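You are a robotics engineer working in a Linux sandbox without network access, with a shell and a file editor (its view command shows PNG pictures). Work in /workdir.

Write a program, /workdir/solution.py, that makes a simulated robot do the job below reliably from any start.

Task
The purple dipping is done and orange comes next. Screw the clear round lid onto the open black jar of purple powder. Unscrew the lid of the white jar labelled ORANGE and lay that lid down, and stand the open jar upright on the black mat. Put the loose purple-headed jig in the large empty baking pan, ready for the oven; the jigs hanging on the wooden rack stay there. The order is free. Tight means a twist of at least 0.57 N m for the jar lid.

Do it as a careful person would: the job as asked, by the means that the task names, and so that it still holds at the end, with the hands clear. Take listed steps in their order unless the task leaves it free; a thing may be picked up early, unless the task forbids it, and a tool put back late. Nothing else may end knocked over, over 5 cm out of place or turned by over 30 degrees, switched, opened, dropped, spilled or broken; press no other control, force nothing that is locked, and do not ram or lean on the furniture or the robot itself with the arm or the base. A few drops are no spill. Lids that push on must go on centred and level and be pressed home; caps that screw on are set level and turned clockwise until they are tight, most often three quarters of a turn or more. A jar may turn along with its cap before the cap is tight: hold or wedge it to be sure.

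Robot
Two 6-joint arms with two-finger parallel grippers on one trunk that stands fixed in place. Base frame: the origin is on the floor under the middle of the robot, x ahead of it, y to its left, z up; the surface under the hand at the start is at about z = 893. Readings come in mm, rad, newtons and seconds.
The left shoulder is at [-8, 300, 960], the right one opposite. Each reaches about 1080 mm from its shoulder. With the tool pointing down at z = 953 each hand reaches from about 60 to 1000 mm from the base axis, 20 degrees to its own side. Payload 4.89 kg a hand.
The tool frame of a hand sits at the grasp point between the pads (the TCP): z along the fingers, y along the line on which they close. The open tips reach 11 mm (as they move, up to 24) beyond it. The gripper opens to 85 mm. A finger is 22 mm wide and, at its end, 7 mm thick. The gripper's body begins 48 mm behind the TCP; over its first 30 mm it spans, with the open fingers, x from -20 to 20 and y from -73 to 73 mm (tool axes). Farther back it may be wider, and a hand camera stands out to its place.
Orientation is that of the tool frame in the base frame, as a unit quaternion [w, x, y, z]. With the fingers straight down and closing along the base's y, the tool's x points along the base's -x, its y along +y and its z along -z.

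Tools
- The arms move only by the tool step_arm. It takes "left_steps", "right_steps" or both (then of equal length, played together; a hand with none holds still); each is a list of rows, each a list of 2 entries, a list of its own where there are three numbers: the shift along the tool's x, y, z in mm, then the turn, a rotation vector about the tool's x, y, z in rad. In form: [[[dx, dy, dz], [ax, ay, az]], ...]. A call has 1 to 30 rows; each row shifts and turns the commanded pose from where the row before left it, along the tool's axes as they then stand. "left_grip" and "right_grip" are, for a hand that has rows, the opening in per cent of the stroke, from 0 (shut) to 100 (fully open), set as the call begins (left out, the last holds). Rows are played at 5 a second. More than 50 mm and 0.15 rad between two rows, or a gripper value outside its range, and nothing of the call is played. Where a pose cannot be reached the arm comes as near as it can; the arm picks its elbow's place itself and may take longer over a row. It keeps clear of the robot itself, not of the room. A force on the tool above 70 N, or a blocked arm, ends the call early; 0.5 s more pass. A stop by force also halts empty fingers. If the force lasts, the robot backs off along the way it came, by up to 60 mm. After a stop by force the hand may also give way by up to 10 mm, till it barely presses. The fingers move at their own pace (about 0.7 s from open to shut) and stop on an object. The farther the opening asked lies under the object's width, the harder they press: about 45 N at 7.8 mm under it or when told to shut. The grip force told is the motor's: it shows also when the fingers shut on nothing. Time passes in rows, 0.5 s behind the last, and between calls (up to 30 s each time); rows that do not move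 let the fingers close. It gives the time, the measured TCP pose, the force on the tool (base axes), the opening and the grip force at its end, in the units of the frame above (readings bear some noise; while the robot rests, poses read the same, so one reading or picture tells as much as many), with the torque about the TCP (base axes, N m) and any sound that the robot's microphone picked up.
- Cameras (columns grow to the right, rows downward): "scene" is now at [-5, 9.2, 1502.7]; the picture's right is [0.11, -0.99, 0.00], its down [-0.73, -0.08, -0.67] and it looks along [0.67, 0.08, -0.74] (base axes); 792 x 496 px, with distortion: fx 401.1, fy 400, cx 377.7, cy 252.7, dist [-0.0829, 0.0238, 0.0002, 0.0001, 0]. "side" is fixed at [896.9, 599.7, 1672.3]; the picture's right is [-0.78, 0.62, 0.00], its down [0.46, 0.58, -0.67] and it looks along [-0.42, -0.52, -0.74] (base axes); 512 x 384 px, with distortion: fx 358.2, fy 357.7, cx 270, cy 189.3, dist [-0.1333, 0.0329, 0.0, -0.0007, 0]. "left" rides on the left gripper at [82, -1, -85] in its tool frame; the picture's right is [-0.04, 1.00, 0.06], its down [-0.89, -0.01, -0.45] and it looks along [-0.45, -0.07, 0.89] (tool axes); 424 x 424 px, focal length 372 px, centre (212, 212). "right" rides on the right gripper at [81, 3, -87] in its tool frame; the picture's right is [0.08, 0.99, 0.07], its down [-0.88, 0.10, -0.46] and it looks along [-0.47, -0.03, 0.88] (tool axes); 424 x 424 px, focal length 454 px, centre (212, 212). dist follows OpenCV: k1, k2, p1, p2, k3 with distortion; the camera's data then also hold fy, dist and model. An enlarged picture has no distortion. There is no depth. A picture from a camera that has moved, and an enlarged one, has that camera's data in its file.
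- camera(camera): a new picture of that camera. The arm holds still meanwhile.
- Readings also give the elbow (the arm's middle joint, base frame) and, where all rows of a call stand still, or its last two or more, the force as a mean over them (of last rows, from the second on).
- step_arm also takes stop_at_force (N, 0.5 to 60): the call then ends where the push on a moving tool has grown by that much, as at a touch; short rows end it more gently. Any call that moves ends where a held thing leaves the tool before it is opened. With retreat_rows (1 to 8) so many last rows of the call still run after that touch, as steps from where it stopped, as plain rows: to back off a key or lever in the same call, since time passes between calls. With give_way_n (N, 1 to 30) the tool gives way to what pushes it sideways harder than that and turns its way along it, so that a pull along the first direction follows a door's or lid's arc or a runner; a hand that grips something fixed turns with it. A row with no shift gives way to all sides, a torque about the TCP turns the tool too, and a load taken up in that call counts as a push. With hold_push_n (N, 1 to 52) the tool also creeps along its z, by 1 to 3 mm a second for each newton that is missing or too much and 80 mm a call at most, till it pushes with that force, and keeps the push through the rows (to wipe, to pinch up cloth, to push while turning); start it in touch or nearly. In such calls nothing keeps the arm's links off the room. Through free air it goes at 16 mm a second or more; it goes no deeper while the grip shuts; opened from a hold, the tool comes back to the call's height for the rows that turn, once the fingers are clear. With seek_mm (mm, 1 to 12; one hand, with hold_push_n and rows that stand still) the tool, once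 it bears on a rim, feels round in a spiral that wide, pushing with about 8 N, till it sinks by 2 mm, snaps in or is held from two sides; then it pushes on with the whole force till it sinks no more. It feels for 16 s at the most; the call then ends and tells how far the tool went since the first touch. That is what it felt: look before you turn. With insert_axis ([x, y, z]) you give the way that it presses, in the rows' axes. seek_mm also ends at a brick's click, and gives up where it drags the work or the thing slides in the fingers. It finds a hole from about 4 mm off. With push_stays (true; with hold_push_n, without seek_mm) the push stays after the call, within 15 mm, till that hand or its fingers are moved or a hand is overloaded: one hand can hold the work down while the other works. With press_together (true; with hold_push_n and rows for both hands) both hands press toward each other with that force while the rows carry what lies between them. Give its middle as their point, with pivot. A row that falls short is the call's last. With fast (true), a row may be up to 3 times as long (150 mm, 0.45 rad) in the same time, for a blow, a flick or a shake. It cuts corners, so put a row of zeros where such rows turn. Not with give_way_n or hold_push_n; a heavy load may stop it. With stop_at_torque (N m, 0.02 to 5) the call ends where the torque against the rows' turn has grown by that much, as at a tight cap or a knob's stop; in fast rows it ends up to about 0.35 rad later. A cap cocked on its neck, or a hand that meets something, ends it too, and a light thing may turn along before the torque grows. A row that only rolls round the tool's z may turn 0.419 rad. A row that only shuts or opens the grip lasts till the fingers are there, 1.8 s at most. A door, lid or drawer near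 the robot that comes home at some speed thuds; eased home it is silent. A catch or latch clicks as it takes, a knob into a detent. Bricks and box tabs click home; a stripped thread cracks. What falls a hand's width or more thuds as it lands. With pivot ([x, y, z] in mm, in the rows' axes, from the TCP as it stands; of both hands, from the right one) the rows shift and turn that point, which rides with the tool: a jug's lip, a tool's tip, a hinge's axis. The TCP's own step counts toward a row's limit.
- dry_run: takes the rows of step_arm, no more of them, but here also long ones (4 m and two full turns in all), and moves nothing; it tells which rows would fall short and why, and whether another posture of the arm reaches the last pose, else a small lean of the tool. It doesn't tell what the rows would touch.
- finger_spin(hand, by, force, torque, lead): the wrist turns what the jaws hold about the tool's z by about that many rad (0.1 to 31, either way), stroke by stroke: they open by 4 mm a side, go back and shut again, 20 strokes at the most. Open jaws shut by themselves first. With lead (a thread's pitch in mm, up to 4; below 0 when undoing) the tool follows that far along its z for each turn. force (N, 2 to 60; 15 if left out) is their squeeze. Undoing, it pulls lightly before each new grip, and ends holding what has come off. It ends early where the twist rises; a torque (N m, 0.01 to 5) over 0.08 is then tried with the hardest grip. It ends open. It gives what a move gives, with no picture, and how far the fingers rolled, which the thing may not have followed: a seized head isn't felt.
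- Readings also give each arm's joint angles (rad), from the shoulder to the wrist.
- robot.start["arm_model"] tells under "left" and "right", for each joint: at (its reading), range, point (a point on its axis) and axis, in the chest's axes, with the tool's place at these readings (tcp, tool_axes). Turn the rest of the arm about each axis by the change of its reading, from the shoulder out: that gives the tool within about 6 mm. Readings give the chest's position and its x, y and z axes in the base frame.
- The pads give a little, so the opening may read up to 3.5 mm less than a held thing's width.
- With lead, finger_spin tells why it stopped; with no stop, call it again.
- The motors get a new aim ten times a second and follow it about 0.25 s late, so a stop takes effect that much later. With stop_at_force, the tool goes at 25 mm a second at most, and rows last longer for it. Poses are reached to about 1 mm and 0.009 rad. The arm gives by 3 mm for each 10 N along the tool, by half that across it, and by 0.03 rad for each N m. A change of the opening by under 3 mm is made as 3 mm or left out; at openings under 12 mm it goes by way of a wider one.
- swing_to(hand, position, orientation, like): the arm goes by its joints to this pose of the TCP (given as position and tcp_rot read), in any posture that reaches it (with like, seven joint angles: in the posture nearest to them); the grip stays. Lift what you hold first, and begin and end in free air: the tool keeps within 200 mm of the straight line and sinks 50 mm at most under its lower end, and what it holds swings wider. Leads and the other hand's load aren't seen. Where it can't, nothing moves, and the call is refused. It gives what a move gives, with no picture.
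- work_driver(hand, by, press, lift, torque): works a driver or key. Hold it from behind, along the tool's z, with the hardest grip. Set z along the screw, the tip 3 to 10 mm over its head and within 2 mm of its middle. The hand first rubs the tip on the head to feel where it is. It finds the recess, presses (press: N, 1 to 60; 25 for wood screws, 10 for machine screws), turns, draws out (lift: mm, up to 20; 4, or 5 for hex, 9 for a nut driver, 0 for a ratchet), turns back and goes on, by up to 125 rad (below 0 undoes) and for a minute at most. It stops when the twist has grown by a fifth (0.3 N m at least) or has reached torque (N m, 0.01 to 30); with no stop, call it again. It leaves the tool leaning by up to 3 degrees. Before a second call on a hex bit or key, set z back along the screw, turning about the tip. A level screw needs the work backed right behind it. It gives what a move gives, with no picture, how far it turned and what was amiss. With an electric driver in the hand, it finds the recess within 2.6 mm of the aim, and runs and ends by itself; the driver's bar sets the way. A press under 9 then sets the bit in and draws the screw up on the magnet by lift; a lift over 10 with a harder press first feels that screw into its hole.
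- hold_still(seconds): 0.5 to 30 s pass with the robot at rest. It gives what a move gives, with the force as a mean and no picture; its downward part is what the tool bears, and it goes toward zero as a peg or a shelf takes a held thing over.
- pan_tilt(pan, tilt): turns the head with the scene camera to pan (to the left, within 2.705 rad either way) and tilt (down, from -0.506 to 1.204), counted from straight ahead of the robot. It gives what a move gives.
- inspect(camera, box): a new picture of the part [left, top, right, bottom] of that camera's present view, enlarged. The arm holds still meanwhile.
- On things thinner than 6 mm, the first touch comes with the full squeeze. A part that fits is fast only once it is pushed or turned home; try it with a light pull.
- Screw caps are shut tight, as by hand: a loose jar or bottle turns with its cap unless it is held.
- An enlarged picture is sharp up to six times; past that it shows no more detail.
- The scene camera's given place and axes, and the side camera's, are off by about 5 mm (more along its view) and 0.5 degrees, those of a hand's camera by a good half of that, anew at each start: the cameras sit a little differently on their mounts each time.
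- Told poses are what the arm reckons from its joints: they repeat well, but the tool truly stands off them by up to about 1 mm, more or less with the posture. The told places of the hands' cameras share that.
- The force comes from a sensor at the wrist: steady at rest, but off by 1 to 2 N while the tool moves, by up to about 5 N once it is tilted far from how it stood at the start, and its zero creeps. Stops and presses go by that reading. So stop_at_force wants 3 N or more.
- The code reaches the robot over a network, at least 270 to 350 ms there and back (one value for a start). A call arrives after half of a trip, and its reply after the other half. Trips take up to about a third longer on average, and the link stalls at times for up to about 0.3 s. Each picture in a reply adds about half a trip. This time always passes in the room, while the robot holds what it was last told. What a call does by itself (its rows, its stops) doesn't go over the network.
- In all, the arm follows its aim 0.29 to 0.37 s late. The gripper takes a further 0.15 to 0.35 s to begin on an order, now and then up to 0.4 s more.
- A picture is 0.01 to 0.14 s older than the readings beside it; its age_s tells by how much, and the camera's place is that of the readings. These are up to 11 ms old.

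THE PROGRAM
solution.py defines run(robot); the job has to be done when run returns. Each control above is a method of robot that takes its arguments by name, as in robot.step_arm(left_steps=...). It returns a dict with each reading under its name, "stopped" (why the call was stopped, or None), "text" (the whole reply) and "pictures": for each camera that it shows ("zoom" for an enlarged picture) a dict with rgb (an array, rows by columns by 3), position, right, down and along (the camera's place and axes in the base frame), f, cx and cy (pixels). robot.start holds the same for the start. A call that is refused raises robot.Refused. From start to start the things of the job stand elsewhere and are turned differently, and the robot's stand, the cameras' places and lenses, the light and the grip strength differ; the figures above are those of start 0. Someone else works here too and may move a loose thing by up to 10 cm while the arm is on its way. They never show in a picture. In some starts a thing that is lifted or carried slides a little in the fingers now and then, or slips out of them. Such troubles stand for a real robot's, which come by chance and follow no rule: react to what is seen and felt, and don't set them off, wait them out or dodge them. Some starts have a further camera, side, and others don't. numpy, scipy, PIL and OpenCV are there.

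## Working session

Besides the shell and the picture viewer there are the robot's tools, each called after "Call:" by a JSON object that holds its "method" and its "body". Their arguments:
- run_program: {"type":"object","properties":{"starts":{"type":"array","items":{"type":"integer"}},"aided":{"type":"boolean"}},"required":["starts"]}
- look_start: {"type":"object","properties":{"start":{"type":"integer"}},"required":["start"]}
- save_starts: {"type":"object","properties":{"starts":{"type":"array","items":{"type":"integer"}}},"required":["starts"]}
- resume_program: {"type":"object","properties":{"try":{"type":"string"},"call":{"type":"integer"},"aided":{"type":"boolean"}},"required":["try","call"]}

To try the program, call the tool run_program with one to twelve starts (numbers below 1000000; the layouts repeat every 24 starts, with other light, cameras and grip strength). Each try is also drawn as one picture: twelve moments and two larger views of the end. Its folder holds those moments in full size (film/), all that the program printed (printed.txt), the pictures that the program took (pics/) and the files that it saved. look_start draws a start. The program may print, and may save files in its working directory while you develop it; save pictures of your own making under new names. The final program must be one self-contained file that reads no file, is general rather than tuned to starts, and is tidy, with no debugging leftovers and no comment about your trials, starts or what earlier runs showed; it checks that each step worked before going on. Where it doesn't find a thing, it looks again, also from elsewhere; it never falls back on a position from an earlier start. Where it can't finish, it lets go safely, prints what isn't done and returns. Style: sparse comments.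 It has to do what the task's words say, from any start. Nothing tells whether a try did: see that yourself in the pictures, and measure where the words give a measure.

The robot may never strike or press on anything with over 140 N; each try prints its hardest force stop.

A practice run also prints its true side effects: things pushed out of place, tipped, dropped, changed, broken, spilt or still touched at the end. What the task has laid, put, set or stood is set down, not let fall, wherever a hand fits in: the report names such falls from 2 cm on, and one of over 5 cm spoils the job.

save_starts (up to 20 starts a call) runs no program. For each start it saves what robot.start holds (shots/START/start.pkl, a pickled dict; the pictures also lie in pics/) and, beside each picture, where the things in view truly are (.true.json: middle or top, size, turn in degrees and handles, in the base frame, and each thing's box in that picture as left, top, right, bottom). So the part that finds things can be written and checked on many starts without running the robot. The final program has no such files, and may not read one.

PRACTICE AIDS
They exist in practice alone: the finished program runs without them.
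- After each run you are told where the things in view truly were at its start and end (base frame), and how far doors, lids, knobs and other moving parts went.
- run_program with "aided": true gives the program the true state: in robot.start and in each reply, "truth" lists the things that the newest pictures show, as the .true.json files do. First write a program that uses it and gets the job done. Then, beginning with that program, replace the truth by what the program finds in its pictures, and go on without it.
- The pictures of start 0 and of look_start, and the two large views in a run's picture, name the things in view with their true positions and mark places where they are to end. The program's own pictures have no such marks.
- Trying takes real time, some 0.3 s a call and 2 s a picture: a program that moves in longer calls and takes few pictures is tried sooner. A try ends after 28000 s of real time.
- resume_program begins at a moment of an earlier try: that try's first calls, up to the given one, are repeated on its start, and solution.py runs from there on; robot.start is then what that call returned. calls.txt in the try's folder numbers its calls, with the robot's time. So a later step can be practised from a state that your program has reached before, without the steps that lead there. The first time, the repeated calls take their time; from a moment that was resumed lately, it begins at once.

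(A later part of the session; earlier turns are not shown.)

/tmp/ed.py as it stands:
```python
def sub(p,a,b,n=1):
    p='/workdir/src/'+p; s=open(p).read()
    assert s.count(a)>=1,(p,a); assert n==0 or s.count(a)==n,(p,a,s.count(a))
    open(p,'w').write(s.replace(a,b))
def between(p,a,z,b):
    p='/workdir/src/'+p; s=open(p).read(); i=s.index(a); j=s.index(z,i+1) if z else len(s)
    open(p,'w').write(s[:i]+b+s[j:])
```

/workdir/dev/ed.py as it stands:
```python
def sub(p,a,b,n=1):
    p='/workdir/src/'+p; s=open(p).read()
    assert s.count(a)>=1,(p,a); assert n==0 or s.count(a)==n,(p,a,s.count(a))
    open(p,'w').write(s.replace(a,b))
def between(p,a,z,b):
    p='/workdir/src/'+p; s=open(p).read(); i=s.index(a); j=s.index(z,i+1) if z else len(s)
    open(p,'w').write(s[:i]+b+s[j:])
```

Call:
{"method": "run_program", "body": {"starts": [120,121,122,123,124,125,126,127,128,129,130,132]}}

```text
start 120: the program ran to its end; ended at 441 s after 173 calls; force stops 0; side effects: none; picture: runs/013_start120/film.png
truly, at the start (base frame, mm): powder paint jar middle [523.0, -172.0, 930.0], turned 94.0 degrees; powder paint jar middle [591.0, -389.0, 928.0], turned -175.0 degrees; black bench mat top [616.0, -109.0, 895.0], turned 178.0 degrees; freshly painted jig middle [704.0, -356.0, 898.0], turned 179.0 degrees; baking pan middle [562.0, 284.0, 901.0], turned 6.0 degrees; jar lid middle [591.0, -389.0, 960.0], turned -175.0 degrees; tweezers leg middle [518.0, -316.0, 900.0], turned to -0.0 degrees (shut 0.0, open 4.0); long tweezers middle [529.0, -310.0, 900.0], turned -11.0 degrees; spare masking pin middle [547.0, -278.0, 897.0], turned -99.0 degrees; spare masking pin middle [538.0, -237.0, 897.0], turned -96.0 degrees; flat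 parts box lid middle [705.0, -265.0, 912.0], turned to -0.0 degrees (shut 0.0, open 150.0); jar lid middle [505.0, -41.0, 901.0], turned 178.0 degrees; flat parts box middle [704.0, -262.0, 901.0], turned -149.0 degrees; split ring middle [710.0, -268.0, 900.0], turned 178.0 degrees; left oven door middle [737.0, -611.0, 1066.0], turned to 0.0 degrees (shut 0.0, open 105.0); split ring middle [737.0, -257.0, 900.0], turned 178.0 degrees
truly, at the end (base frame, mm): powder paint jar middle [523.0, -172.0, 930.0], turned 93.0 degrees; powder paint jar middle [547.0, -50.0, 930.0], turned -175.0 degrees; black bench mat top [616.0, -109.0, 895.0], turned 178.0 degrees; freshly painted jig middle [560.0, 284.0, 901.0], turned 176.0 degrees; baking pan middle [562.0, 284.0, 901.0], turned 6.0 degrees; tweezers leg middle [518.0, -316.0, 900.0], turned to -0.0 degrees (shut 0.0, open 4.0); long tweezers middle [529.0, -310.0, 900.0], turned -11.0 degrees; jar lid middle [591.0, -389.0, 898.0], turned 81.0 degrees; jar lid middle [523.0, -172.0, 963.0], turned -93.0 degrees; spare masking pin middle [547.0, -278.0, 897.0], turned -99.0 degrees; spare masking pin middle [538.0, -237.0, 897.0], turned -96.0 degrees; forceps handle middle [607.0, 553.0, 895.0], turned to -0.0 degrees (shut 0.0, open 30.0); locking forceps middle [618.0, 579.0, 895.0], turned 122.0 degrees; jig with eyes middle [642.0, -710.0, 1239.0], turned 149.0 degrees; fan switch middle [447.0, 639.0, 801.0], turned to -0.0 degrees (shut 0.0, open 50.0)
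truly, parts that move: tweezers leg turns from 0 (shut) to 4 (open) degrees: -0 at the start, -0 to -0 on the way, -0 at the end; flat parts box lid turns from 0 (shut) to 150 (open) degrees: -0 at the start, -0 to -0 on the way, -0 at the end; left oven door turns from 0 (shut) to 105 (open) degrees: 0 at the start, 0 to 0 on the way, 0 at the end; forceps handle turns from 0 (shut) to 30 (open) degrees: -0 at the start, -0 to -0 on the way, -0 at the end; foam-lined jig box lid turns from 0 (shut) to 150 (open) degrees: -0 at the start, -0 to -0 on the way, -0 at the end; fan switch turns from 0 (shut) to 50 (open) degrees: -0 at the start, -0 to -0 on the way, -0 at the end
The purple jar is shut with 0.97 N m.

start 121: the program ran to its end; ended at 425 s after 171 calls; force stops 0; side effects: none; picture: runs/013_start121/film.png
truly, at the start (base frame, mm): powder paint jar middle [500.0, -221.0, 912.0], turned -9.0 degrees; powder paint jar middle [602.0, -439.0, 910.0], turned -178.0 degrees; black bench mat top [639.0, -126.0, 878.0], turned 176.0 degrees; freshly painted jig middle [718.0, -376.0, 880.0], turned 177.0 degrees; baking pan middle [591.0, 262.0, 883.0], turned -96.0 degrees; jar lid middle [602.0, -439.0, 942.0], turned -178.0 degrees; jar lid middle [532.0, -55.0, 883.0], turned 176.0 degrees; spare masking pin middle [544.0, -139.0, 879.0], turned -77.0 degrees; tweezers leg middle [558.0, -311.0, 882.0], turned to -0.0 degrees (shut 0.0, open 4.0); long tweezers middle [571.0, -309.0, 882.0], turned -28.0 degrees; spare masking pin middle [565.0, -293.0, 879.0], turned -101.0 degrees; jig with eyes middle [644.0, -724.0, 1212.0], turned 147.0 degrees; ball jig middle [634.0, -97.0, 881.0], turned -140.0 degrees; spare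 masking pin middle [557.0, -251.0, 879.0], turned -98.0 degrees; bench mat middle [639.0, -128.0, 876.0], turned 176.0 degrees; ball jig middle [669.0, -97.0, 881.0], turned -179.0 degrees
truly, at the end (base frame, mm): powder paint jar middle [501.0, -220.0, 912.0], turned -9.0 degrees; powder paint jar middle [562.0, -77.0, 912.0], turned -178.0 degrees; black bench mat top [640.0, -126.0, 878.0], turned 176.0 degrees; freshly painted jig middle [573.0, 265.0, 883.0], turned 176.0 degrees; baking pan middle [591.0, 262.0, 883.0], turned -96.0 degrees; jar lid middle [501.0, -220.0, 945.0], turned -95.0 degrees; tweezers leg middle [558.0, -311.0, 882.0], turned to -0.0 degrees (shut 0.0, open 4.0); long tweezers middle [571.0, -309.0, 882.0], turned -28.0 degrees; forceps handle middle [588.0, 506.0, 877.0], turned to -0.0 degrees (shut 0.0, open 30.0); jar lid middle [601.0, -438.0, 881.0], turned 76.0 degrees; spare masking pin middle [565.0, -293.0, 879.0], turned -101.0 degrees; locking forceps middle [600.0, 532.0, 877.0], turned 117.0 degrees; jig with eyes middle [644.0, -724.0, 1212.0], turned 147.0 degrees; fan switch middle [499.0, 623.0, 786.0], turned to -0.0 degrees (shut 0.0, open 50.0)
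truly, parts that move: tweezers leg turns from 0 (shut) to 4 (open) degrees: -0 at the start, -0 to -0 on the way, -0 at the end; left oven door turns from 0 (shut) to 105 (open) degrees: 0 at the start, 0 to 0 on the way, 0 at the end; forceps handle turns from 0 (shut) to 30 (open) degrees: -0 at the start, -0 to -0 on the way, -0 at the end; flat parts box lid turns from 0 (shut) to 150 (open) degrees: -0 at the start, -0 to -0 on the way, -0 at the end; fan switch turns from 0 (shut) to 50 (open) degrees: -0 at the start, -0 to -0 on the way, -0 at the end; foam-lined jig box lid turns from 0 (shut) to 150 (open) degrees: -0 at the start, -0 to -0 on the way, -0 at the end
The purple jar is shut with 0.93 N m.

start 122: the program ran to its end; ended at 484 s after 197 calls; force stops 0; side effects: none; picture: runs/013_start122/film.png
truly, at the start (base frame, mm): powder paint jar middle [579.0, -95.0, 986.0], turned 154.0 degrees; powder paint jar middle [685.0, -306.0, 983.0], turned 175.0 degrees; black bench mat top [716.0, -21.0, 952.0], turned 179.0 degrees; freshly painted jig middle [797.0, -263.0, 954.0], turned 179.0 degrees; baking pan middle [608.0, 405.0, 958.0], turned 74.0 degrees; jar lid middle [607.0, 43.0, 958.0], turned 179.0 degrees; spare masking pin middle [624.0, -38.0, 953.0], turned -74.0 degrees; tweezers leg middle [621.0, -159.0, 957.0], turned to -0.0 degrees (shut 0.0, open 4.0)
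truly, at the end (base frame, mm): powder paint jar middle [578.0, -96.0, 986.0], turned 154.0 degrees; powder paint jar middle [650.0, 40.0, 986.0], turned 175.0 degrees; black bench mat top [716.0, -21.0, 952.0], turned 179.0 degrees; freshly painted jig middle [607.0, 416.0, 958.0], turned 178.0 degrees; baking pan middle [608.0, 405.0, 958.0], turned 74.0 degrees
truly, parts that move: tweezers leg turns from 0 (shut) to 4 (open) degrees: -0 at the start, -0 to -0 on the way, -0 at the end; foam-lined jig box lid turns from 0 (shut) to 150 (open) degrees: -0 at the start, -0 to -0 on the way, -0 at the end; flat parts box lid turns from 0 (shut) to 150 (open) degrees: -0 at the start, -0 to -0 on the way, -0 at the end; left oven door turns from 0 (shut) to 105 (open) degrees: 0 at the start, 0 to 0 on the way, 0 at the end; forceps handle turns from 0 (shut) to 30 (open) degrees: -0 at the start, -0 to -0 on the way, -0 at the end; fan switch turns from 0 (shut) to 50 (open) degrees: -0 at the start, -0 to -0 on the way, -0 at the end
The purple jar is shut with 1.18 N m.

start 123: the program ran to its end; ended at 620 s after 270 calls; force stops 0; side effects: none; picture: runs/013_start123/film.png
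truly, at the start (base frame, mm): powder paint jar middle [500.0, -148.0, 917.0], turned 106.0 degrees; powder paint jar middle [642.0, -427.0, 914.0], turned 157.0 degrees; black bench mat top [653.0, -145.0, 882.0], turned 174.0 degrees; freshly painted jig middle [725.0, -400.0, 884.0], turned 175.0 degrees; baking pan middle [637.0, 216.0, 887.0], turned -3.0 degrees; jar lid middle [642.0, -427.0, 947.0], turned 157.0 degrees; tweezers leg middle [561.0, -345.0, 886.0], turned to -0.0 degrees (shut 0.0, open 4.0); long tweezers middle [567.0, -333.0, 886.0], turned 23.0 degrees; spare masking pin middle [573.0, -311.0, 883.0], turned -102.0 degrees; spare masking pin middle [566.0, -269.0, 883.0], turned -99.0 degrees; jig with eyes middle [641.0, -751.0, 1221.0], turned 145.0 degrees; jar lid middle [545.0, -70.0, 887.0], turned 174.0 degrees; left oven door middle [742.0, -657.0, 1051.0], turned to 0.0 degrees (shut 0.0, open 105.0); flat parts box lid middle [733.0, -308.0, 898.0], turned to -0.0 degrees (shut 0.0, open 150.0); spare masking pin middle [556.0, -155.0, 883.0], turned -78.0 degrees; flat parts box middle [731.0, -305.0, 887.0], turned -152.0 degrees
truly, at the end (base frame, mm): powder paint jar middle [500.0, -148.0, 917.0], turned 105.0 degrees; powder paint jar middle [624.0, -18.0, 917.0], turned 159.0 degrees; black bench mat top [653.0, -145.0, 882.0], turned 174.0 degrees; freshly painted jig middle [623.0, 199.0, 887.0], turned 172.0 degrees; baking pan middle [637.0, 216.0, 887.0], turned -3.0 degrees; long tweezers middle [568.0, -333.0, 886.0], turned 23.0 degrees; tweezers leg middle [561.0, -345.0, 886.0], turned to -0.0 degrees (shut 0.0, open 4.0); spare masking pin middle [573.0, -311.0, 883.0], turned -102.0 degrees; jar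 lid middle [500.0, -148.0, 949.0], turned -90.0 degrees; spare masking pin middle [566.0, -269.0, 883.0], turned -99.0 degrees; jar lid middle [641.0, -426.0, 885.0], turned 54.0 degrees; fan switch middle [531.0, 618.0, 789.0], turned to -0.0 degrees (shut 0.0, open 50.0)
truly, parts that move: tweezers leg turns from 0 (shut) to 4 (open) degrees: -0 at the start, -0 to -0 on the way, -0 at the end; left oven door turns from 0 (shut) to 105 (open) degrees: 0 at the start, 0 to 0 on the way, 0 at the end; flat parts box lid turns from 0 (shut) to 150 (open) degrees: -0 at the start, -0 to -0 on the way, -0 at the end; fan switch turns from 0 (shut) to 50 (open) degrees: -0 at the start, -0 to -0 on the way, -0 at the end; foam-lined jig box lid turns from 0 (shut) to 150 (open) degrees: -0 at the start, -0 to -0 on the way, -0 at the end; forceps handle turns from 0 (shut) to 30 (open) degrees: -0 at the start, -0 to -0 on the way, -0 at the end
The purple jar is shut with 0.91 N m.
Setback in open_orange_jar: the right hand fell short

start 124: the program ran to its end; ended at 469 s after 188 calls; force stops 0; side effects: none; picture: runs/013_start124/film.png
truly, at the start (base frame, mm): powder paint jar middle [620.0, 225.0, 1043.0], turned 62.0 degrees; powder paint jar middle [697.0, -279.0, 1040.0], turned -169.0 degrees; black bench mat top [667.0, 28.0, 1008.0], turned -175.0 degrees; freshly painted jig middle [778.0, -210.0, 1010.0], turned -174.0 degrees; baking pan middle [570.0, 392.0, 1014.0], turned 14.0 degrees; jar lid middle [548.0, 81.0, 1013.0], turned -175.0 degrees; spare masking pin middle [606.0, -109.0, 1009.0], turned -88.0 degrees; spare masking pin middle [574.0, 0.0, 1009.0], turned -67.0 degrees; long tweezers middle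 [621.0, -177.0, 1013.0], turned 19.0 degrees; tweezers leg middle [613.0, -188.0, 1013.0], turned to -0.0 degrees (shut 0.0, open 4.0); spare masking pin middle [620.0, -149.0, 1009.0], turned -91.0 degrees; jar lid middle [697.0, -279.0, 1072.0], turned -169.0 degrees; ball jig middle [657.0, 56.0, 1011.0], turned -131.0 degrees; bench mat middle [667.0, 27.0, 1006.0], turned -174.0 degrees; ball jig middle [691.0, 62.0, 1011.0], turned -169.0 degrees
truly, at the end (base frame, mm): powder paint jar middle [619.0, 225.0, 1043.0], turned 61.0 degrees; powder paint jar middle [551.0, -66.0, 1043.0], turned -169.0 degrees; black bench mat top [667.0, 28.0, 1008.0], turned -175.0 degrees; freshly painted jig middle [569.0, 391.0, 1014.0], turned 179.0 degrees; baking pan middle [570.0, 392.0, 1014.0], turned 14.0 degrees; forceps handle middle [552.0, 678.0, 1007.0], turned to -0.0 degrees (shut 0.0, open 30.0); locking forceps middle [532.0, 700.0, 1007.0], turned -176.0 degrees; jar lid middle [619.0, 225.0, 1075.0], turned -85.0 degrees
truly, parts that move: tweezers leg turns from 0 (shut) to 4 (open) degrees: -0 at the start, -0 to -0 on the way, -0 at the end; forceps handle turns from 0 (shut) to 30 (open) degrees: -0 at the start, -0 to -0 on the way, -0 at the end; foam-lined jig box lid turns from 0 (shut) to 150 (open) degrees: -0 at the start, -0 to -0 on the way, -0 at the end; flat parts box lid turns from 0 (shut) to 150 (open) degrees: -0 at the start, -0 to -0 on the way, -0 at the end; left oven door turns from 0 (shut) to 105 (open) degrees: 0 at the start, 0 to 0 on the way, 0 at the end
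The purple jar is shut with 1.00 N m.

start 125: the program ran to its end; ended at 471 s after 195 calls; force stops 0; side effects: none; picture: runs/013_start125/film.png
truly, at the start (base frame, mm): powder paint jar middle [542.0, -119.0, 1023.0], turned 1.0 degrees; powder paint jar middle [630.0, -320.0, 1020.0], turned 166.0 degrees; black bench mat top [622.0, -27.0, 988.0], turned -177.0 degrees; freshly painted jig middle [733.0, -270.0, 990.0], turned -177.0 degrees; baking pan middle [532.0, 380.0, 994.0], turned 86.0 degrees; jar lid middle [630.0, -320.0, 1053.0], turned 166.0 degrees; tweezers leg middle [525.0, -233.0, 993.0], turned to -0.0 degrees (shut 0.0, open 4.0); long tweezers middle [535.0, -224.0, 993.0], turned 7.0 degrees; spare masking pin middle [567.0, -206.0, 989.0], turned -94.0 degrees; spare masking pin middle [554.0, -165.0, 989.0], turned -91.0 degrees; jar lid middle [503.0, 32.0, 993.0], turned -177.0 degrees; spare masking pin middle [526.0, -52.0, 989.0], turned -70.0 degrees; flat parts box lid middle [727.0, -178.0, 1007.0], turned to -0.0 degrees (shut 0.0, open 150.0); flat parts box middle [725.0, -175.0, 995.0], turned -144.0 degrees; split ring middle [732.0, -181.0, 993.0], turned -177.0 degrees; bench mat middle [622.0, -29.0, 986.0], turned -177.0 degrees
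truly, at the end (base frame, mm): powder paint jar middle [542.0, -119.0, 1023.0], turned 0.0 degrees; powder paint jar middle [541.0, 17.0, 1023.0], turned 165.0 degrees; black bench mat top [622.0, -27.0, 988.0], turned -177.0 degrees; freshly painted jig middle [525.0, 381.0, 998.0], turned 149.0 degrees; baking pan middle [532.0, 380.0, 994.0], turned 86.0 degrees; forceps handle middle [524.0, 581.0, 987.0], turned to -0.0 degrees (shut 0.0, open 30.0); locking forceps middle [514.0, 609.0, 987.0], turned 164.0 degrees; tweezers leg middle [526.0, -233.0, 993.0], turned to -0.0 degrees (shut 0.0, open 4.0); long tweezers middle [535.0, -224.0, 993.0], turned 7.0 degrees; jar lid middle [629.0, -322.0, 991.0], turned 107.0 degrees; spare masking pin middle [567.0, -206.0, 989.0], turned -94.0 degrees; jar lid middle [542.0, -119.0, 1056.0], turned -88.0 degrees; jig with eyes middle [702.0, -635.0, 1369.0], turned 154.0 degrees; spare masking pin middle [554.0, -165.0, 989.0], turned -91.0 degrees
truly, parts that move: tweezers leg turns from 0 (shut) to 4 (open) degrees: -0 at the start, -0 to -0 on the way, -0 at the end; flat parts box lid turns from 0 (shut) to 150 (open) degrees: -0 at the start, -0 to -0 on the way, -0 at the end; forceps handle turns from 0 (shut) to 30 (open) degrees: -0 at the start, -0 to -0 on the way, -0 at the end; foam-lined jig box lid turns from 0 (shut) to 150 (open) degrees: -0 at the start, -0 to -0 on the way, -0 at the end; left oven door turns from 0 (shut) to 105 (open) degrees: 0 at the start, 0 to 0 on the way, 0 at the end
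The purple jar is shut with 0.97 N m.

start 126: the program ran to its end; ended at 680 s after 270 calls; force stops 0; side effects: none; picture: runs/013_start126/film.png
truly, at the start (base frame, mm): powder paint jar middle [598.0, 161.0, 786.0], turned 92.0 degrees; powder paint jar middle [698.0, -221.0, 784.0], turned -167.0 degrees; black bench mat top [652.0, 37.0, 756.0], turned -174.0 degrees; freshly painted jig middle [759.0, -166.0, 758.0], turned -173.0 degrees; baking pan middle [538.0, 401.0, 760.0], turned -83.0 degrees; jar lid middle [698.0, -221.0, 812.0], turned -167.0 degrees; left oven door middle [819.0, -381.0, 901.0], turned to 0.0 degrees (shut 0.0, open 105.0); spare masking pin middle [614.0, -118.0, 757.0], turned -90.0 degrees; tweezers leg middle [580.0, -144.0, 760.0], turned to -0.0 degrees (shut 0.0, open 4.0); flat parts box lid middle [749.0, -87.0, 770.0], turned to -0.0 degrees (shut 0.0, open 150.0); long tweezers middle [588.0, -135.0, 759.0], turned 10.0 degrees; split ring middle [753.0, -89.0, 759.0], turned -174.0 degrees; flat parts box middle [747.0, -84.0, 760.0], turned -140.0 degrees; jig with eyes middle [750.0, -478.0, 1047.0], turned 157.0 degrees; spare masking pin middle [601.0, -84.0, 757.0], turned -88.0 degrees; split ring middle [775.0, -76.0, 759.0], turned -174.0 degrees
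truly, at the end (base frame, mm): powder paint jar middle [600.0, 162.0, 786.0], turned 93.0 degrees; powder paint jar middle [553.0, -48.0, 786.0], turned -167.0 degrees; black bench mat top [653.0, 37.0, 756.0], turned -174.0 degrees; freshly painted jig middle [532.0, 374.0, 760.0], turned 180.0 degrees; baking pan middle [538.0, 401.0, 760.0], turned -83.0 degrees; forceps handle middle [552.0, 614.0, 755.0], turned to -0.0 degrees (shut 0.0, open 30.0); locking forceps middle [535.0, 632.0, 755.0], turned -176.0 degrees; jig with eyes middle [709.0, -578.0, 1047.0], turned 157.0 degrees; jig with eyes middle [689.0, -625.0, 1047.0], turned 157.0 degrees; fan switch middle [413.0, 661.0, 676.0], turned to -0.0 degrees (shut 0.0, open 50.0); wooden jig rack middle [692.0, -604.0, 967.0], turned -113.0 degrees; jig with eyes middle [750.0, -478.0, 1047.0], turned 157.0 degrees; fire extinguisher middle [505.0, -811.0, 965.0], turned -174.0 degrees
truly, parts that move: left oven door turns from 0 (shut) to 105 (open) degrees: 0 at the start, 0 to 0 on the way, 0 at the end; tweezers leg turns from 0 (shut) to 4 (open) degrees: -0 at the start, -0 to -0 on the way, -0 at the end; flat parts box lid turns from 0 (shut) to 150 (open) degrees: -0 at the start, -0 to -0 on the way, -0 at the end; forceps handle turns from 0 (shut) to 30 (open) degrees: -0 at the start, -0 to -0 on the way, -0 at the end; fan switch turns from 0 (shut) to 50 (open) degrees: -0 at the start, -0 to -0 on the way, -0 at the end; foam-lined jig box lid turns from 0 (shut) to 150 (open) degrees: -0 at the start, -0 to -0 on the way, -0 at the end
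Setback in shut_purple_jar: the lid did not go over the neck
The purple jar is shut with 0.95 N m.

start 127: the program ran to its end; ended at 465 s after 189 calls; force stops 0; side effects: none; picture: runs/013_start127/film.png
truly, at the start (base frame, mm): powder paint jar middle [551.0, -56.0, 874.0], turned -170.0 degrees; powder paint jar middle [671.0, -267.0, 871.0], turned -176.0 degrees; black bench mat top [658.0, 7.0, 843.0], turned -178.0 degrees; freshly painted jig middle [753.0, -203.0, 845.0], turned -177.0 degrees; baking pan middle [551.0, 407.0, 848.0], turned 150.0 degrees; jar lid middle [671.0, -267.0, 900.0], turned -176.0 degrees; left oven door middle [799.0, -425.0, 1004.0], turned to 0.0 degrees (shut 0.0, open 105.0); jar lid middle [556.0, 59.0, 848.0], turned -178.0 degrees; tweezers leg middle [574.0, -170.0, 847.0], turned to -0.0 degrees (shut 0.0, open 4.0); long tweezers middle [582.0, -162.0, 847.0], turned 6.0 degrees; powder paint jar middle [941.0, -431.0, 1185.0], turned -166.0 degrees; jar lid middle [941.0, -431.0, 1213.0], turned -166.0 degrees; wooden jig rack middle [656.0, -642.0, 1077.0], turned -117.0 degrees; spare masking pin middle [610.0, -147.0, 844.0], turned -94.0 degrees; spare masking pin middle [576.0, -14.0, 844.0], turned -70.0 degrees; skirted bass jig middle [932.0, -431.0, 1238.0], turned -178.0 degrees
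truly, at the end (base frame, mm): powder paint jar middle [552.0, -57.0, 874.0], turned -170.0 degrees; powder paint jar middle [610.0, 122.0, 874.0], turned -176.0 degrees; black bench mat top [658.0, 7.0, 843.0], turned -178.0 degrees; freshly painted jig middle [556.0, 411.0, 848.0], turned 178.0 degrees; baking pan middle [551.0, 407.0, 848.0], turned 150.0 degrees; forceps handle middle [587.0, 518.0, 842.0], turned to -0.0 degrees (shut 0.0, open 30.0); locking forceps middle [584.0, 543.0, 842.0], turned 149.0 degrees; jig with eyes middle [674.0, -616.0, 1167.0], turned 153.0 degrees; jig with eyes middle [651.0, -662.0, 1167.0], turned 153.0 degrees; extinguisher strap middle [471.0, -801.0, 1082.0], turned to 0.0 degrees (shut 0.0, open 110.0); jig with eyes middle [722.0, -519.0, 1167.0], turned 153.0 degrees; wooden jig rack middle [656.0, -642.0, 1077.0], turned -117.0 degrees; fan switch middle [459.0, 652.0, 755.0], turned to -0.0 degrees (shut 0.0, open 50.0); fire extinguisher middle [453.0, -837.0, 1075.0], turned -178.0 degrees; tweezers leg middle [574.0, -170.0, 847.0], turned to -0.0 degrees (shut 0.0, open 4.0)
truly, parts that move: left oven door turns from 0 (shut) to 105 (open) degrees: 0 at the start, 0 to 0 on the way, 0 at the end; tweezers leg turns from 0 (shut) to 4 (open) degrees: -0 at the start, -0 to -0 on the way, -0 at the end; forceps handle turns from 0 (shut) to 30 (open) degrees: -0 at the start, -0 to -0 on the way, -0 at the end; extinguisher strap turns from 0 (shut) to 110 (open) degrees: 0 at the start, 0 to 0 on the way, 0 at the end; fan switch turns from 0 (shut) to 50 (open) degrees: -0 at the start, -0 to -0 on the way, -0 at the end; foam-lined jig box lid turns from 0 (shut) to 150 (open) degrees: -0 at the start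, -0 to -0 on the way, -0 at the end; flat parts box lid turns from 0 (shut) to 150 (open) degrees: -0 at the start, -0 to -0 on the way, -0 at the end
The purple jar is shut with 0.93 N m.

start 128: the program ran to its end; ended at 474 s after 193 calls; force stops 0; side effects: none; picture: runs/013_start128/film.png
truly, at the start (base frame, mm): powder paint jar middle [599.0, 175.0, 855.0], turned 115.0 degrees; powder paint jar middle [692.0, -252.0, 852.0], turned -158.0 degrees; black bench mat top [679.0, 37.0, 823.0], turned -176.0 degrees; freshly painted jig middle [783.0, -180.0, 825.0], turned -176.0 degrees; baking pan middle [594.0, 411.0, 828.0], turned 76.0 degrees; jar lid middle [692.0, -252.0, 882.0], turned -158.0 degrees; tweezers leg middle [597.0, -148.0, 827.0], turned to -0.0 degrees (shut 0.0, open 4.0); long tweezers middle [605.0, -140.0, 827.0], turned 8.0 degrees; jar lid middle [572.0, 87.0, 828.0], turned -176.0 degrees; spare masking pin middle [633.0, -124.0, 824.0], turned -93.0 degrees; spare masking pin middle [621.0, -87.0, 824.0], turned -90.0 degrees; spare masking pin middle [594.0, 13.0, 824.0], turned -69.0 degrees; ball jig middle [671.0, 62.0, 826.0], turned -132.0 degrees; ball jig middle [702.0, 67.0, 826.0], turned -170.0 degrees; bench mat middle [679.0, 35.0, 822.0], turned -176.0 degrees; foam-lined jig box lid middle [758.0, 90.0, 844.0], turned to -0.0 degrees (shut 0.0, open 150.0)
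truly, at the end (base frame, mm): powder paint jar middle [599.0, 175.0, 855.0], turned 115.0 degrees; powder paint jar middle [572.0, -43.0, 855.0], turned -158.0 degrees; black bench mat top [679.0, 37.0, 823.0], turned -176.0 degrees; freshly painted jig middle [588.0, 406.0, 828.0], turned -179.0 degrees; baking pan middle [594.0, 411.0, 828.0], turned 76.0 degrees; extinguisher strap middle [508.0, -804.0, 1057.0], turned to 0.0 degrees (shut 0.0, open 110.0); jig with eyes middle [713.0, -607.0, 1138.0], turned 155.0 degrees; jig with eyes middle [690.0, -655.0, 1138.0], turned 155.0 degrees; wooden jig rack middle [695.0, -634.0, 1051.0], turned -115.0 degrees; jig with eyes middle [760.0, -505.0, 1138.0], turned 155.0 degrees; forceps handle middle [660.0, 575.0, 822.0], turned to -0.0 degrees (shut 0.0, open 30.0); fan switch middle [455.0, 698.0, 737.0], turned to -0.0 degrees (shut 0.0, open 50.0); locking forceps middle [649.0, 599.0, 822.0], turned 166.0 degrees
truly, parts that move: tweezers leg turns from 0 (shut) to 4 (open) degrees: -0 at the start, -0 to -0 on the way, -0 at the end; foam-lined jig box lid turns from 0 (shut) to 150 (open) degrees: -0 at the start, -0 to -0 on the way, -0 at the end; left oven door turns from 0 (shut) to 105 (open) degrees: 0 at the start, 0 to 0 on the way, 0 at the end; fan switch turns from 0 (shut) to 50 (open) degrees: -0 at the start, -0 to -0 on the way, -0 at the end; forceps handle turns from 0 (shut) to 30 (open) degrees: -0 at the start, -0 to -0 on the way, -0 at the end; flat parts box lid turns from 0 (shut) to 150 (open) degrees: -0 at the start, -0 to -0 on the way, -0 at the end; extinguisher strap turns from 0 (shut) to 110 (open) degrees: 0 at the start, 0 to 0 on the way, 0 at the end
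The purple jar is shut with 0.92 N m.

start 129: the program ran to its end; ended at 480 s after 194 calls; force stops 0; side effects: none; picture: runs/013_start129/film.png
truly, at the start (base frame, mm): powder paint jar middle [631.0, -65.0, 885.0], turned -27.0 degrees; powder paint jar middle [671.0, -320.0, 882.0], turned -162.0 degrees; black bench mat top [685.0, -11.0, 851.0], turned -180.0 degrees; freshly painted jig middle [782.0, -251.0, 853.0], turned -179.0 degrees; baking pan middle [613.0, 407.0, 856.0], turned 73.0 degrees; jar lid middle [671.0, -320.0, 914.0], turned -162.0 degrees; jig with eyes middle [735.0, -596.0, 1175.0], turned 151.0 degrees; left oven door middle [823.0, -496.0, 1012.0], turned to 0.0 degrees (shut 0.0, open 105.0); jar lid middle [575.0, 50.0, 856.0], turned -180.0 degrees; spare masking pin middle [625.0, -180.0, 852.0], turned -96.0 degrees; tweezers leg middle [629.0, -160.0, 855.0], turned to -0.0 degrees (shut 0.0, open 4.0); jig with eyes middle [677.0, -702.0, 1175.0], turned 151.0 degrees; long tweezers middle [636.0, -150.0, 855.0], turned 19.0 degrees; spare masking pin middle [614.0, -140.0, 852.0], turned -93.0 degrees; spare masking pin middle [593.0, -31.0, 852.0], turned -72.0 degrees; flat parts box lid middle [779.0, -160.0, 866.0], turned to -0.0 degrees (shut 0.0, open 150.0)
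truly, at the end (base frame, mm): powder paint jar middle [632.0, -65.0, 885.0], turned -27.0 degrees; powder paint jar middle [650.0, 115.0, 885.0], turned -162.0 degrees; black bench mat top [685.0, -11.0, 851.0], turned -180.0 degrees; freshly painted jig middle [606.0, 396.0, 856.0], turned -178.0 degrees; baking pan middle [613.0, 407.0, 856.0], turned 73.0 degrees; jig with eyes middle [735.0, -596.0, 1175.0], turned 151.0 degrees; jig with eyes middle [677.0, -702.0, 1175.0], turned 151.0 degrees
truly, parts that move: left oven door turns from 0 (shut) to 105 (open) degrees: 0 at the start, 0 to 0 on the way, 0 at the end; tweezers leg turns from 0 (shut) to 4 (open) degrees: -0 at the start, -0 to -0 on the way, -0 at the end; flat parts box lid turns from 0 (shut) to 150 (open) degrees: -0 at the start, -0 to -0 on the way, -0 at the end; foam-lined jig box lid turns from 0 (shut) to 150 (open) degrees: -0 at the start, -0 to -0 on the way, -0 at the end; forceps handle turns from 0 (shut) to 30 (open) degrees: -0 at the start, -0 to -0 on the way, -0 at the end
The purple jar is shut with 0.90 N m.

start 130: the program ran to its end; ended at 666 s after 283 calls; force stops 0; side effects: none; picture: runs/013_start130/film.png
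truly, at the start (base frame, mm): powder paint jar middle [654.0, 97.0, 893.0], turned 63.0 degrees; powder paint jar middle [624.0, -349.0, 890.0], turned -177.0 degrees; black bench mat top [644.0, -75.0, 858.0], turned 173.0 degrees; freshly painted jig middle [712.0, -328.0, 861.0], turned 174.0 degrees; baking pan middle [600.0, 370.0, 863.0], turned -110.0 degrees; jar lid middle [624.0, -349.0, 922.0], turned -177.0 degrees; flat parts box lid middle [720.0, -236.0, 875.0], turned to -0.0 degrees (shut 0.0, open 150.0); tweezers leg middle [550.0, -275.0, 863.0], turned to -0.0 degrees (shut 0.0, open 4.0); long tweezers middle [560.0, -268.0, 862.0], turned -8.0 degrees; spare masking pin middle [563.0, -237.0, 860.0], turned -103.0 degrees; split ring middle [724.0, -239.0, 863.0], turned 173.0 degrees; flat parts box middle [719.0, -233.0, 864.0], turned -153.0 degrees; split ring middle [749.0, -231.0, 863.0], turned 173.0 degrees; spare masking pin middle [557.0, -196.0, 860.0], turned -100.0 degrees; left oven door middle [724.0, -580.0, 1022.0], turned to 0.0 degrees (shut 0.0, open 105.0); jar lid middle [540.0, 1.0, 864.0], turned 173.0 degrees
truly, at the end (base frame, mm): powder paint jar middle [653.0, 97.0, 893.0], turned 62.0 degrees; powder paint jar middle [511.0, -143.0, 893.0], turned -177.0 degrees; black bench mat top [644.0, -75.0, 858.0], turned 173.0 degrees; freshly painted jig middle [598.0, 371.0, 863.0], turned 164.0 degrees; baking pan middle [601.0, 370.0, 863.0], turned -110.0 degrees; jig with eyes middle [624.0, -671.0, 1186.0], turned 145.0 degrees; tweezers leg middle [550.0, -275.0, 863.0], turned to -0.0 degrees (shut 0.0, open 4.0); long tweezers middle [560.0, -268.0, 862.0], turned -8.0 degrees; jig with eyes middle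 [552.0, -771.0, 1186.0], turned 145.0 degrees; jar lid middle [625.0, -349.0, 861.0], turned 111.0 degrees; wooden jig rack middle [528.0, -796.0, 1096.0], turned -125.0 degrees; spare masking pin middle [557.0, -196.0, 860.0], turned -100.0 degrees; jig with eyes middle [519.0, -818.0, 1186.0], turned 145.0 degrees; forceps handle middle [656.0, 547.0, 857.0], turned to -0.0 degrees (shut 0.0, open 30.0); left oven door middle [724.0, -580.0, 1022.0], turned to 0.0 degrees (shut 0.0, open 105.0); locking forceps middle [654.0, 576.0, 857.0], turned 148.0 degrees
truly, parts that move: flat parts box lid turns from 0 (shut) to 150 (open) degrees: -0 at the start, -0 to -0 on the way, -0 at the end; tweezers leg turns from 0 (shut) to 4 (open) degrees: -0 at the start, -0 to -0 on the way, -0 at the end; left oven door turns from 0 (shut) to 105 (open) degrees: 0 at the start, 0 to 0 on the way, 0 at the end; forceps handle turns from 0 (shut) to 30 (open) degrees: -0 at the start, -0 to -0 on the way, -0 at the end; foam-lined jig box lid turns from 0 (shut) to 150 (open) degrees: -0 at the start, -0 to -0 on the way, -0 at the end
Setback in shut_purple_jar: the lid did not go over the neck
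The purple jar is shut with 0.96 N m.

start 132: the program ran to its end; ended at 485 s after 202 calls; force stops 0; side effects: none; picture: runs/013_start132/film.png
truly, at the start (base frame, mm): powder paint jar middle [508.0, -27.0, 846.0], turned -40.0 degrees; powder paint jar middle [641.0, -225.0, 842.0], turned 176.0 degrees; black bench mat top [619.0, 29.0, 813.0], turned -174.0 degrees; freshly painted jig middle [729.0, -183.0, 815.0], turned -173.0 degrees; baking pan middle [504.0, 394.0, 818.0], turned -164.0 degrees; jar lid middle [641.0, -225.0, 872.0], turned 176.0 degrees; jig with eyes middle [716.0, -508.0, 1126.0], turned 157.0 degrees; tweezers leg middle [543.0, -158.0, 817.0], turned to -0.0 degrees (shut 0.0, open 4.0); long tweezers middle [550.0, -150.0, 817.0], turned 10.0 degrees; left oven door middle [788.0, -408.0, 968.0], turned to 0.0 degrees (shut 0.0, open 105.0); spare masking pin middle [578.0, -132.0, 814.0], turned -91.0 degrees; spare masking pin middle [564.0, -96.0, 814.0], turned -88.0 degrees; jig with eyes middle [671.0, -612.0, 1126.0], turned 157.0 degrees; jar lid middle [511.0, 76.0, 818.0], turned -174.0 degrees; flat parts box lid middle [718.0, -101.0, 828.0], turned to -0.0 degrees (shut 0.0, open 150.0); flat parts box middle [716.0, -98.0, 818.0], turned -141.0 degrees
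truly, at the end (base frame, mm): powder paint jar middle [509.0, -26.0, 846.0], turned -43.0 degrees; powder paint jar middle [557.0, 146.0, 845.0], turned 176.0 degrees; black bench mat top [619.0, 29.0, 813.0], turned -174.0 degrees; freshly painted jig middle [505.0, 402.0, 818.0], turned 176.0 degrees; baking pan middle [504.0, 394.0, 818.0], turned -164.0 degrees; forceps handle middle [492.0, 614.0, 812.0], turned to -0.0 degrees (shut 0.0, open 30.0); locking forceps middle [487.0, 640.0, 812.0], turned 153.0 degrees; jig with eyes middle [671.0, -612.0, 1126.0], turned 157.0 degrees; jig with eyes middle [716.0, -508.0, 1126.0], turned 157.0 degrees; jig with eyes middle [650.0, -660.0, 1126.0], turned 157.0 degrees; wooden jig rack middle [654.0, -639.0, 1039.0], turned -113.0 degrees; extinguisher strap middle [473.0, -814.0, 1045.0], turned to 0.0 degrees (shut 0.0, open 110.0); fan switch middle [376.0, 680.0, 727.0], turned to -0.0 degrees (shut 0.0, open 50.0); tweezers leg middle [543.0, -158.0, 817.0], turned to -0.0 degrees (shut 0.0, open 4.0); long tweezers middle [550.0, -150.0, 817.0], turned 10.0 degrees
truly, parts that move: tweezers leg turns from 0 (shut) to 4 (open) degrees: -0 at the start, -0 to -0 on the way, -0 at the end; left oven door turns from 0 (shut) to 105 (open) degrees: 0 at the start, 0 to 0 on the way, 0 at the end; flat parts box lid turns from 0 (shut) to 150 (open) degrees: -0 at the start, -0 to -0 on the way, -0 at the end; forceps handle turns from 0 (shut) to 30 (open) degrees: -0 at the start, -0 to -0 on the way, -0 at the end; extinguisher strap turns from 0 (shut) to 110 (open) degrees: 0 at the start, 0 to 0 on the way, 0 at the end; fan switch turns from 0 (shut) to 50 (open) degrees: -0 at the start, -0 to -0 on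 the way, -0 at the end; foam-lined jig box lid turns from 0 (shut) to 150 (open) degrees: -0 at the start, -0 to -0 on the way, -0 at the end
The purple jar is shut with 0.90 N m.
```

```bash
cd /workdir
cp solution.py /tmp/sol_013.py
for s in 126 130; do echo == $s; awk '/Setback/{exit} {print}' runs/013_start$s/trace.txt | grep -v 'travel<' | sed -n '8,200p' | cut -c1-135 | grep -v ' seat_lid<shut' | head -42; done
```

```text
== 126
* survey None 754.60 Rect[658. 37.7 754.6] [318.6 402.2] 6 s0.76
* locate clear lid Disc[552.7 84.5 765.6] r28.4 s0.99 pic 
* locate purple jar Disc[600.8 165.1 820.6] r26.0 s0.85 pic 
* sight Disc[596.9 164.2 820.6] r24.9 s1.00 
* sight Disc[599.2 157.6 820.6] r24.9 s1.00 
* measure Disc[598.1 160.9 820.6] r24.9 s0.00 
 68.3 r feel<shut_purple_jar [597.5 161.1 865.2] az 315 gap 40.8/0 F [-0.3 0.3 0.6] Tz 0.02 
 69.8 r touch<feel<shut_purple_jar [598. 161.2 857.5] az 315 gap 40.8/0 F [0.4 -0.3 0.1] Tz 0.03 
 74.0 r touch<feel<shut_purple_jar [598.1 161.4 838.6] az 315 gap 40.8/0 F [0.2 -0.6 1.2] Tz 0.02 STOP
 75.3 r feel<shut_purple_jar [597.7 161.1 846. ] az 315 gap 40.8/0 F [0.4 -0.2 -0.1] Tz 0.01 
* feel Disc[598.1 160.9 815.9] r24.9 s0.00 
* sight Disc[548.4 83.2 765.6] r28.6 s1.00 
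* sight Disc[547.9 78.8 765.6] r28.6 s1.00 
* measure Disc[548.2 81. 765.6] r28.6 s0.00 
* sight Disc[548.1 81. 765.6] r28.7 s1.00 
 95.0 r pick_up<pick_lid<shut_purple_jar [547.5 81.4 803. ] az 200 gap 71.1/0 F [0.6 0. 0.9] Tz 0.01 
 97.2 r touch<pick_up<pick_lid [548.8 80.9 777.6] az 200 gap 71.1/0 F [0.7 -0.5 0.5] Tz 0.04 
 99.7 r touch<pick_up<pick_lid [548.9 80.9 770.9] az 200 gap 71.1/0 F [0.3 0.7 1.2] Tz 0.02 STOP
 101.0 r pick_up<pick_lid<shut_purple_jar [547.8 80.8 775.9] az 200 gap 71.1/0 F [0.1 0.1 0.2] Tz 0.00 
 103.5 r grip<take<pick_up [547.8 80.8 776. ] az 200 gap 57.1/71 F [0. 0.4 0.2] Tz 0.00 
* pick_up 21.40 
 109.9 r touch<seat_lid<shut_purple_jar [598.3 160.8 836.8] az 200 gap 57.1/71 F [-0.1 -0.6 1.1] Tz 0.01 STOP
 114.0 r touch<seat_lid<shut_purple_jar [599.3 161.4 837. ] az 200 gap 57.1/72 F [-0.8 0.2 0.9] Tz 0.03 STOP
 118.2 r touch<seat_lid<shut_purple_jar [597.2 160.6 836.3] az 200 gap 57.1/71 F [-0.7 -0.4 0.2] Tz 0.01 STOP
 122.4 r touch<seat_lid<shut_purple_jar [599.4 161.8 836.8] az 200 gap 57.1/72 F [0.3 0. 0.1] Tz 0.02 STOP
 126.6 r touch<seat_lid<shut_purple_jar [597.2 160. 836.7] az 200 gap 57.1/72 F [-0.3 -0.1 0. ] Tz 0.01 STOP
 131.0 r touch<seat_lid<shut_purple_jar [600.7 162. 836.7] az 200 gap 57.1/72 F [0.2 -0.2 1.1] Tz 0.01 STOP
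 135.5 r touch<seat_lid<shut_purple_jar [599.2 158.3 836.9] az 200 gap 57.1/72 F [0.3 0.1 1.4] Tz 0.02 STOP
 139.9 r touch<seat_lid<shut_purple_jar [597. 163.8 836.8] az 200 gap 57.1/72 F [-0.3 0.2 1.3] Tz 0.01 STOP
 144.4 r touch<seat_lid<shut_purple_jar [594.9 159.9 836.8] az 200 gap 57.1/72 F [0.4 -0.1 1.2] Tz 0.01 STOP
 148.9 r touch<seat_lid<shut_purple_jar [600. 158.3 836.9] az 200 gap 57.1/72 F [0.6 0. 1. ] Tz 0.03 STOP
 153.5 r touch<seat_lid<shut_purple_jar [598.2 164. 837. ] az 200 gap 57.1/72 F [-0.6 -0.1 1.5] Tz 0.02 STOP
 158.2 r touch<seat_lid<shut_purple_jar [598.4 158.1 836.8] az 200 gap 57.1/72 F [0.3 -0.1 0.4] Tz -0.01 STOP
 162.6 r touch<seat_lid<shut_purple_jar [596.2 163. 837. ] az 200 gap 57.1/72 F [0. -0.4 0.9] Tz 0.01 STOP
 167.2 r touch<seat_lid<shut_purple_jar [600.9 159. 836.8] az 200 gap 57.1/72 F [0.4 -0.3 0.3] Tz 0.00 STOP
 171.6 r touch<seat_lid<shut_purple_jar [598.8 164.5 836.9] az 200 gap 57.1/72 F [0.3 -0.2 1.8] Tz 0.02 STOP
 176.2 r touch<seat_lid<shut_purple_jar [597.3 157.5 836.7] az 200 gap 57.1/72 F [1. -0.9 1.2] Tz 0.01 STOP
 180.8 r touch<seat_lid<shut_purple_jar [595.2 163.2 836.9] az 200 gap 57.1/72 F [0.2 -0.6 1.4] Tz 0.01 STOP
 185.5 r touch<seat_lid<shut_purple_jar [601.9 158.7 836.8] az 200 gap 57.1/72 F [0.5 -0.1 1.3] Tz 0.00 STOP
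 190.0 r touch<seat_lid<shut_purple_jar [598.9 164.9 836.6] az 200 gap 57.1/72 F [0.6 0. 1.1] Tz 0.02 STOP
 194.8 r touch<seat_lid<shut_purple_jar [596.8 157.4 836.8] az 200 gap 57.1/72 F [0.6 0.2 0.7] Tz 0.02 STOP
 199.2 r touch<seat_lid<shut_purple_jar [594.2 162.3 836.9] az 200 gap 57.1/71 F [0. 0.1 1.1] Tz 0.03 STOP
== 130
* survey None 858.00 Rect[648.8 -75.1 858. ] [361.1 456.2] -6 s0.79
* locate clear lid Disc[544.8 1.6 869. ] r33.2 s0.98 pic 
* locate purple jar Disc[667. 99.1 924. ] r30.0 s0.83 pic 
* sight Disc[655.6 92.5 924. ] r31.1 s1.00 
* sight Disc[650.2 101.6 924. ] r31.0 s0.99 
* sight Disc[656.9 92.4 924. ] r31.1 s0.99 
* sight Disc[651.5 101.7 924. ] r31.0 s0.98 
* measure Disc[654.2 97.1 924. ] r31.1 s0.00 
 75.5 r feel<shut_purple_jar [654.4 97.1 966.6] az 315 gap 53.2/0 F [0.3 0. 0.3] Tz 0.01 
 76.8 r touch<feel<shut_purple_jar [654.4 97.2 959. ] az 315 gap 53.2/0 F [-0.2 0. 0.8] Tz 0.00 
 79.8 r touch<feel<shut_purple_jar [654.6 96.9 948.3] az 315 gap 53.2/0 F [1. -0.5 2. ] Tz 0.02 STOP
 80.9 r feel<shut_purple_jar [654.6 97. 955.6] az 315 gap 53.2/0 F [0.2 -0.1 -0.4] Tz -0.01 
* feel Disc[654.2 97.1 927.7] r31.1 s0.00 
* sight Disc[540.6 -1.8 869. ] r33.7 s1.00 
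* sight Disc[538.2 3.6 869. ] r33.7 s1.00 
* measure Disc[539.4 0.9 869. ] r33.7 s0.00 
* sight Disc[539.4 1.1 869. ] r33.7 s1.00 
 100.1 r pick_up<pick_lid<shut_purple_jar [539.2 0.1 905.7] az 190 gap 81.2/0 F [0.4 -1.3 0. ] Tz 0.00 
 102.2 r touch<pick_up<pick_lid [539.6 1. 877.4] az 190 gap 81.2/0 F [-0.4 -0.4 0.3] Tz 0.02 
 104.7 r touch<pick_up<pick_lid [539.9 0.9 870.8] az 190 gap 81.2/0 F [-0.2 0.5 1.2] Tz 0.04 STOP
 106.1 r pick_up<pick_lid<shut_purple_jar [539.4 1.3 876.4] az 190 gap 81.2/0 F [0.1 0.3 -0.3] Tz 0.00 
 108.5 r grip<take<pick_up [539.2 1.4 876.9] az 190 gap 64.8/74 F [0.1 -0.1 -0.1] Tz 0.00 
* pick_up 18.90 
 115.7 r touch<seat_lid<shut_purple_jar [654.7 97. 946.2] az 191 gap 64.8/74 F [-0.3 -0.1 0.5] Tz 0.00 STOP
 119.5 r touch<seat_lid<shut_purple_jar [655.6 97.1 946.2] az 191 gap 64.8/74 F [-0.4 0.3 0.2] Tz -0.01 STOP
 123.5 r touch<seat_lid<shut_purple_jar [653. 97. 946.2] az 190 gap 64.8/74 F [0. 0.1 0.8] Tz 0.01 STOP
 127.5 r touch<seat_lid<shut_purple_jar [656.3 97.7 946.2] az 191 gap 64.8/74 F [0.2 -0.4 0.9] Tz 0.00 STOP
 131.8 r touch<seat_lid<shut_purple_jar [652.3 96.8 946.2] az 190 gap 64.8/74 F [0.2 -0.3 0.9] Tz 0.02 STOP
 136.1 r touch<seat_lid<shut_purple_jar [656.8 97.2 946.2] az 190 gap 64.8/74 F [-0.1 -0.6 -0.4] Tz 0.01 STOP
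 140.2 r touch<seat_lid<shut_purple_jar [654.5 94.2 946. ] az 191 gap 64.8/74 F [-0.6 -0.3 0.4] Tz 0.00 STOP
 144.4 r touch<seat_lid<shut_purple_jar [653.9 100.2 946.3] az 191 gap 64.8/73 F [-0.7 0.2 0.4] Tz 0.02 STOP
 148.6 r touch<seat_lid<shut_purple_jar [651.7 97. 946.3] az 191 gap 64.8/74 F [-1.1 0. 0.3] Tz 0.00 STOP
 152.8 r touch<seat_lid<shut_purple_jar [655.7 94.2 946.2] az 191 gap 64.8/74 F [-0.2 -0.8 1.2] Tz 0.01 STOP
 157.2 r touch<seat_lid<shut_purple_jar [654.7 99.8 946.3] az 190 gap 64.8/74 F [0.2 -0.5 -0.3] Tz 0.02 STOP
 161.5 r touch<seat_lid<shut_purple_jar [653.3 94. 946.2] az 190 gap 64.8/73 F [0.5 -0.2 0.1] Tz 0.01 STOP
 165.8 r touch<seat_lid<shut_purple_jar [652.6 100.1 946.3] az 190 gap 64.8/74 F [-0.3 -0.4 1. ] Tz 0.00 STOP
 170.3 r touch<seat_lid<shut_purple_jar [656.8 94.3 946.2] az 191 gap 64.8/73 F [-0.2 -0.5 0. ] Tz 0.01 STOP
 174.5 r touch<seat_lid<shut_purple_jar [655.4 100.3 946. ] az 191 gap 64.8/74 F [-0.4 0.1 1.1] Tz 0.01 STOP
 178.7 r touch<seat_lid<shut_purple_jar [652.2 94. 946.2] az 190 gap 64.8/74 F [0. 0.6 1.6] Tz 0.02 STOP
 182.9 r touch<seat_lid<shut_purple_jar [652.4 99.5 946.3] az 191 gap 64.8/74 F [-0.2 -0.1 0.7] Tz 0.02 STOP
 187.4 r touch<seat_lid<shut_purple_jar [657.6 94.7 946.1] az 191 gap 64.8/74 F [0.4 0. 0.1] Tz 0.01 STOP
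 191.7 r touch<seat_lid<shut_purple_jar [655.9 100.9 946.1] az 190 gap 64.8/74 F [0.5 -0.4 0.5] Tz 0.01 STOP
```

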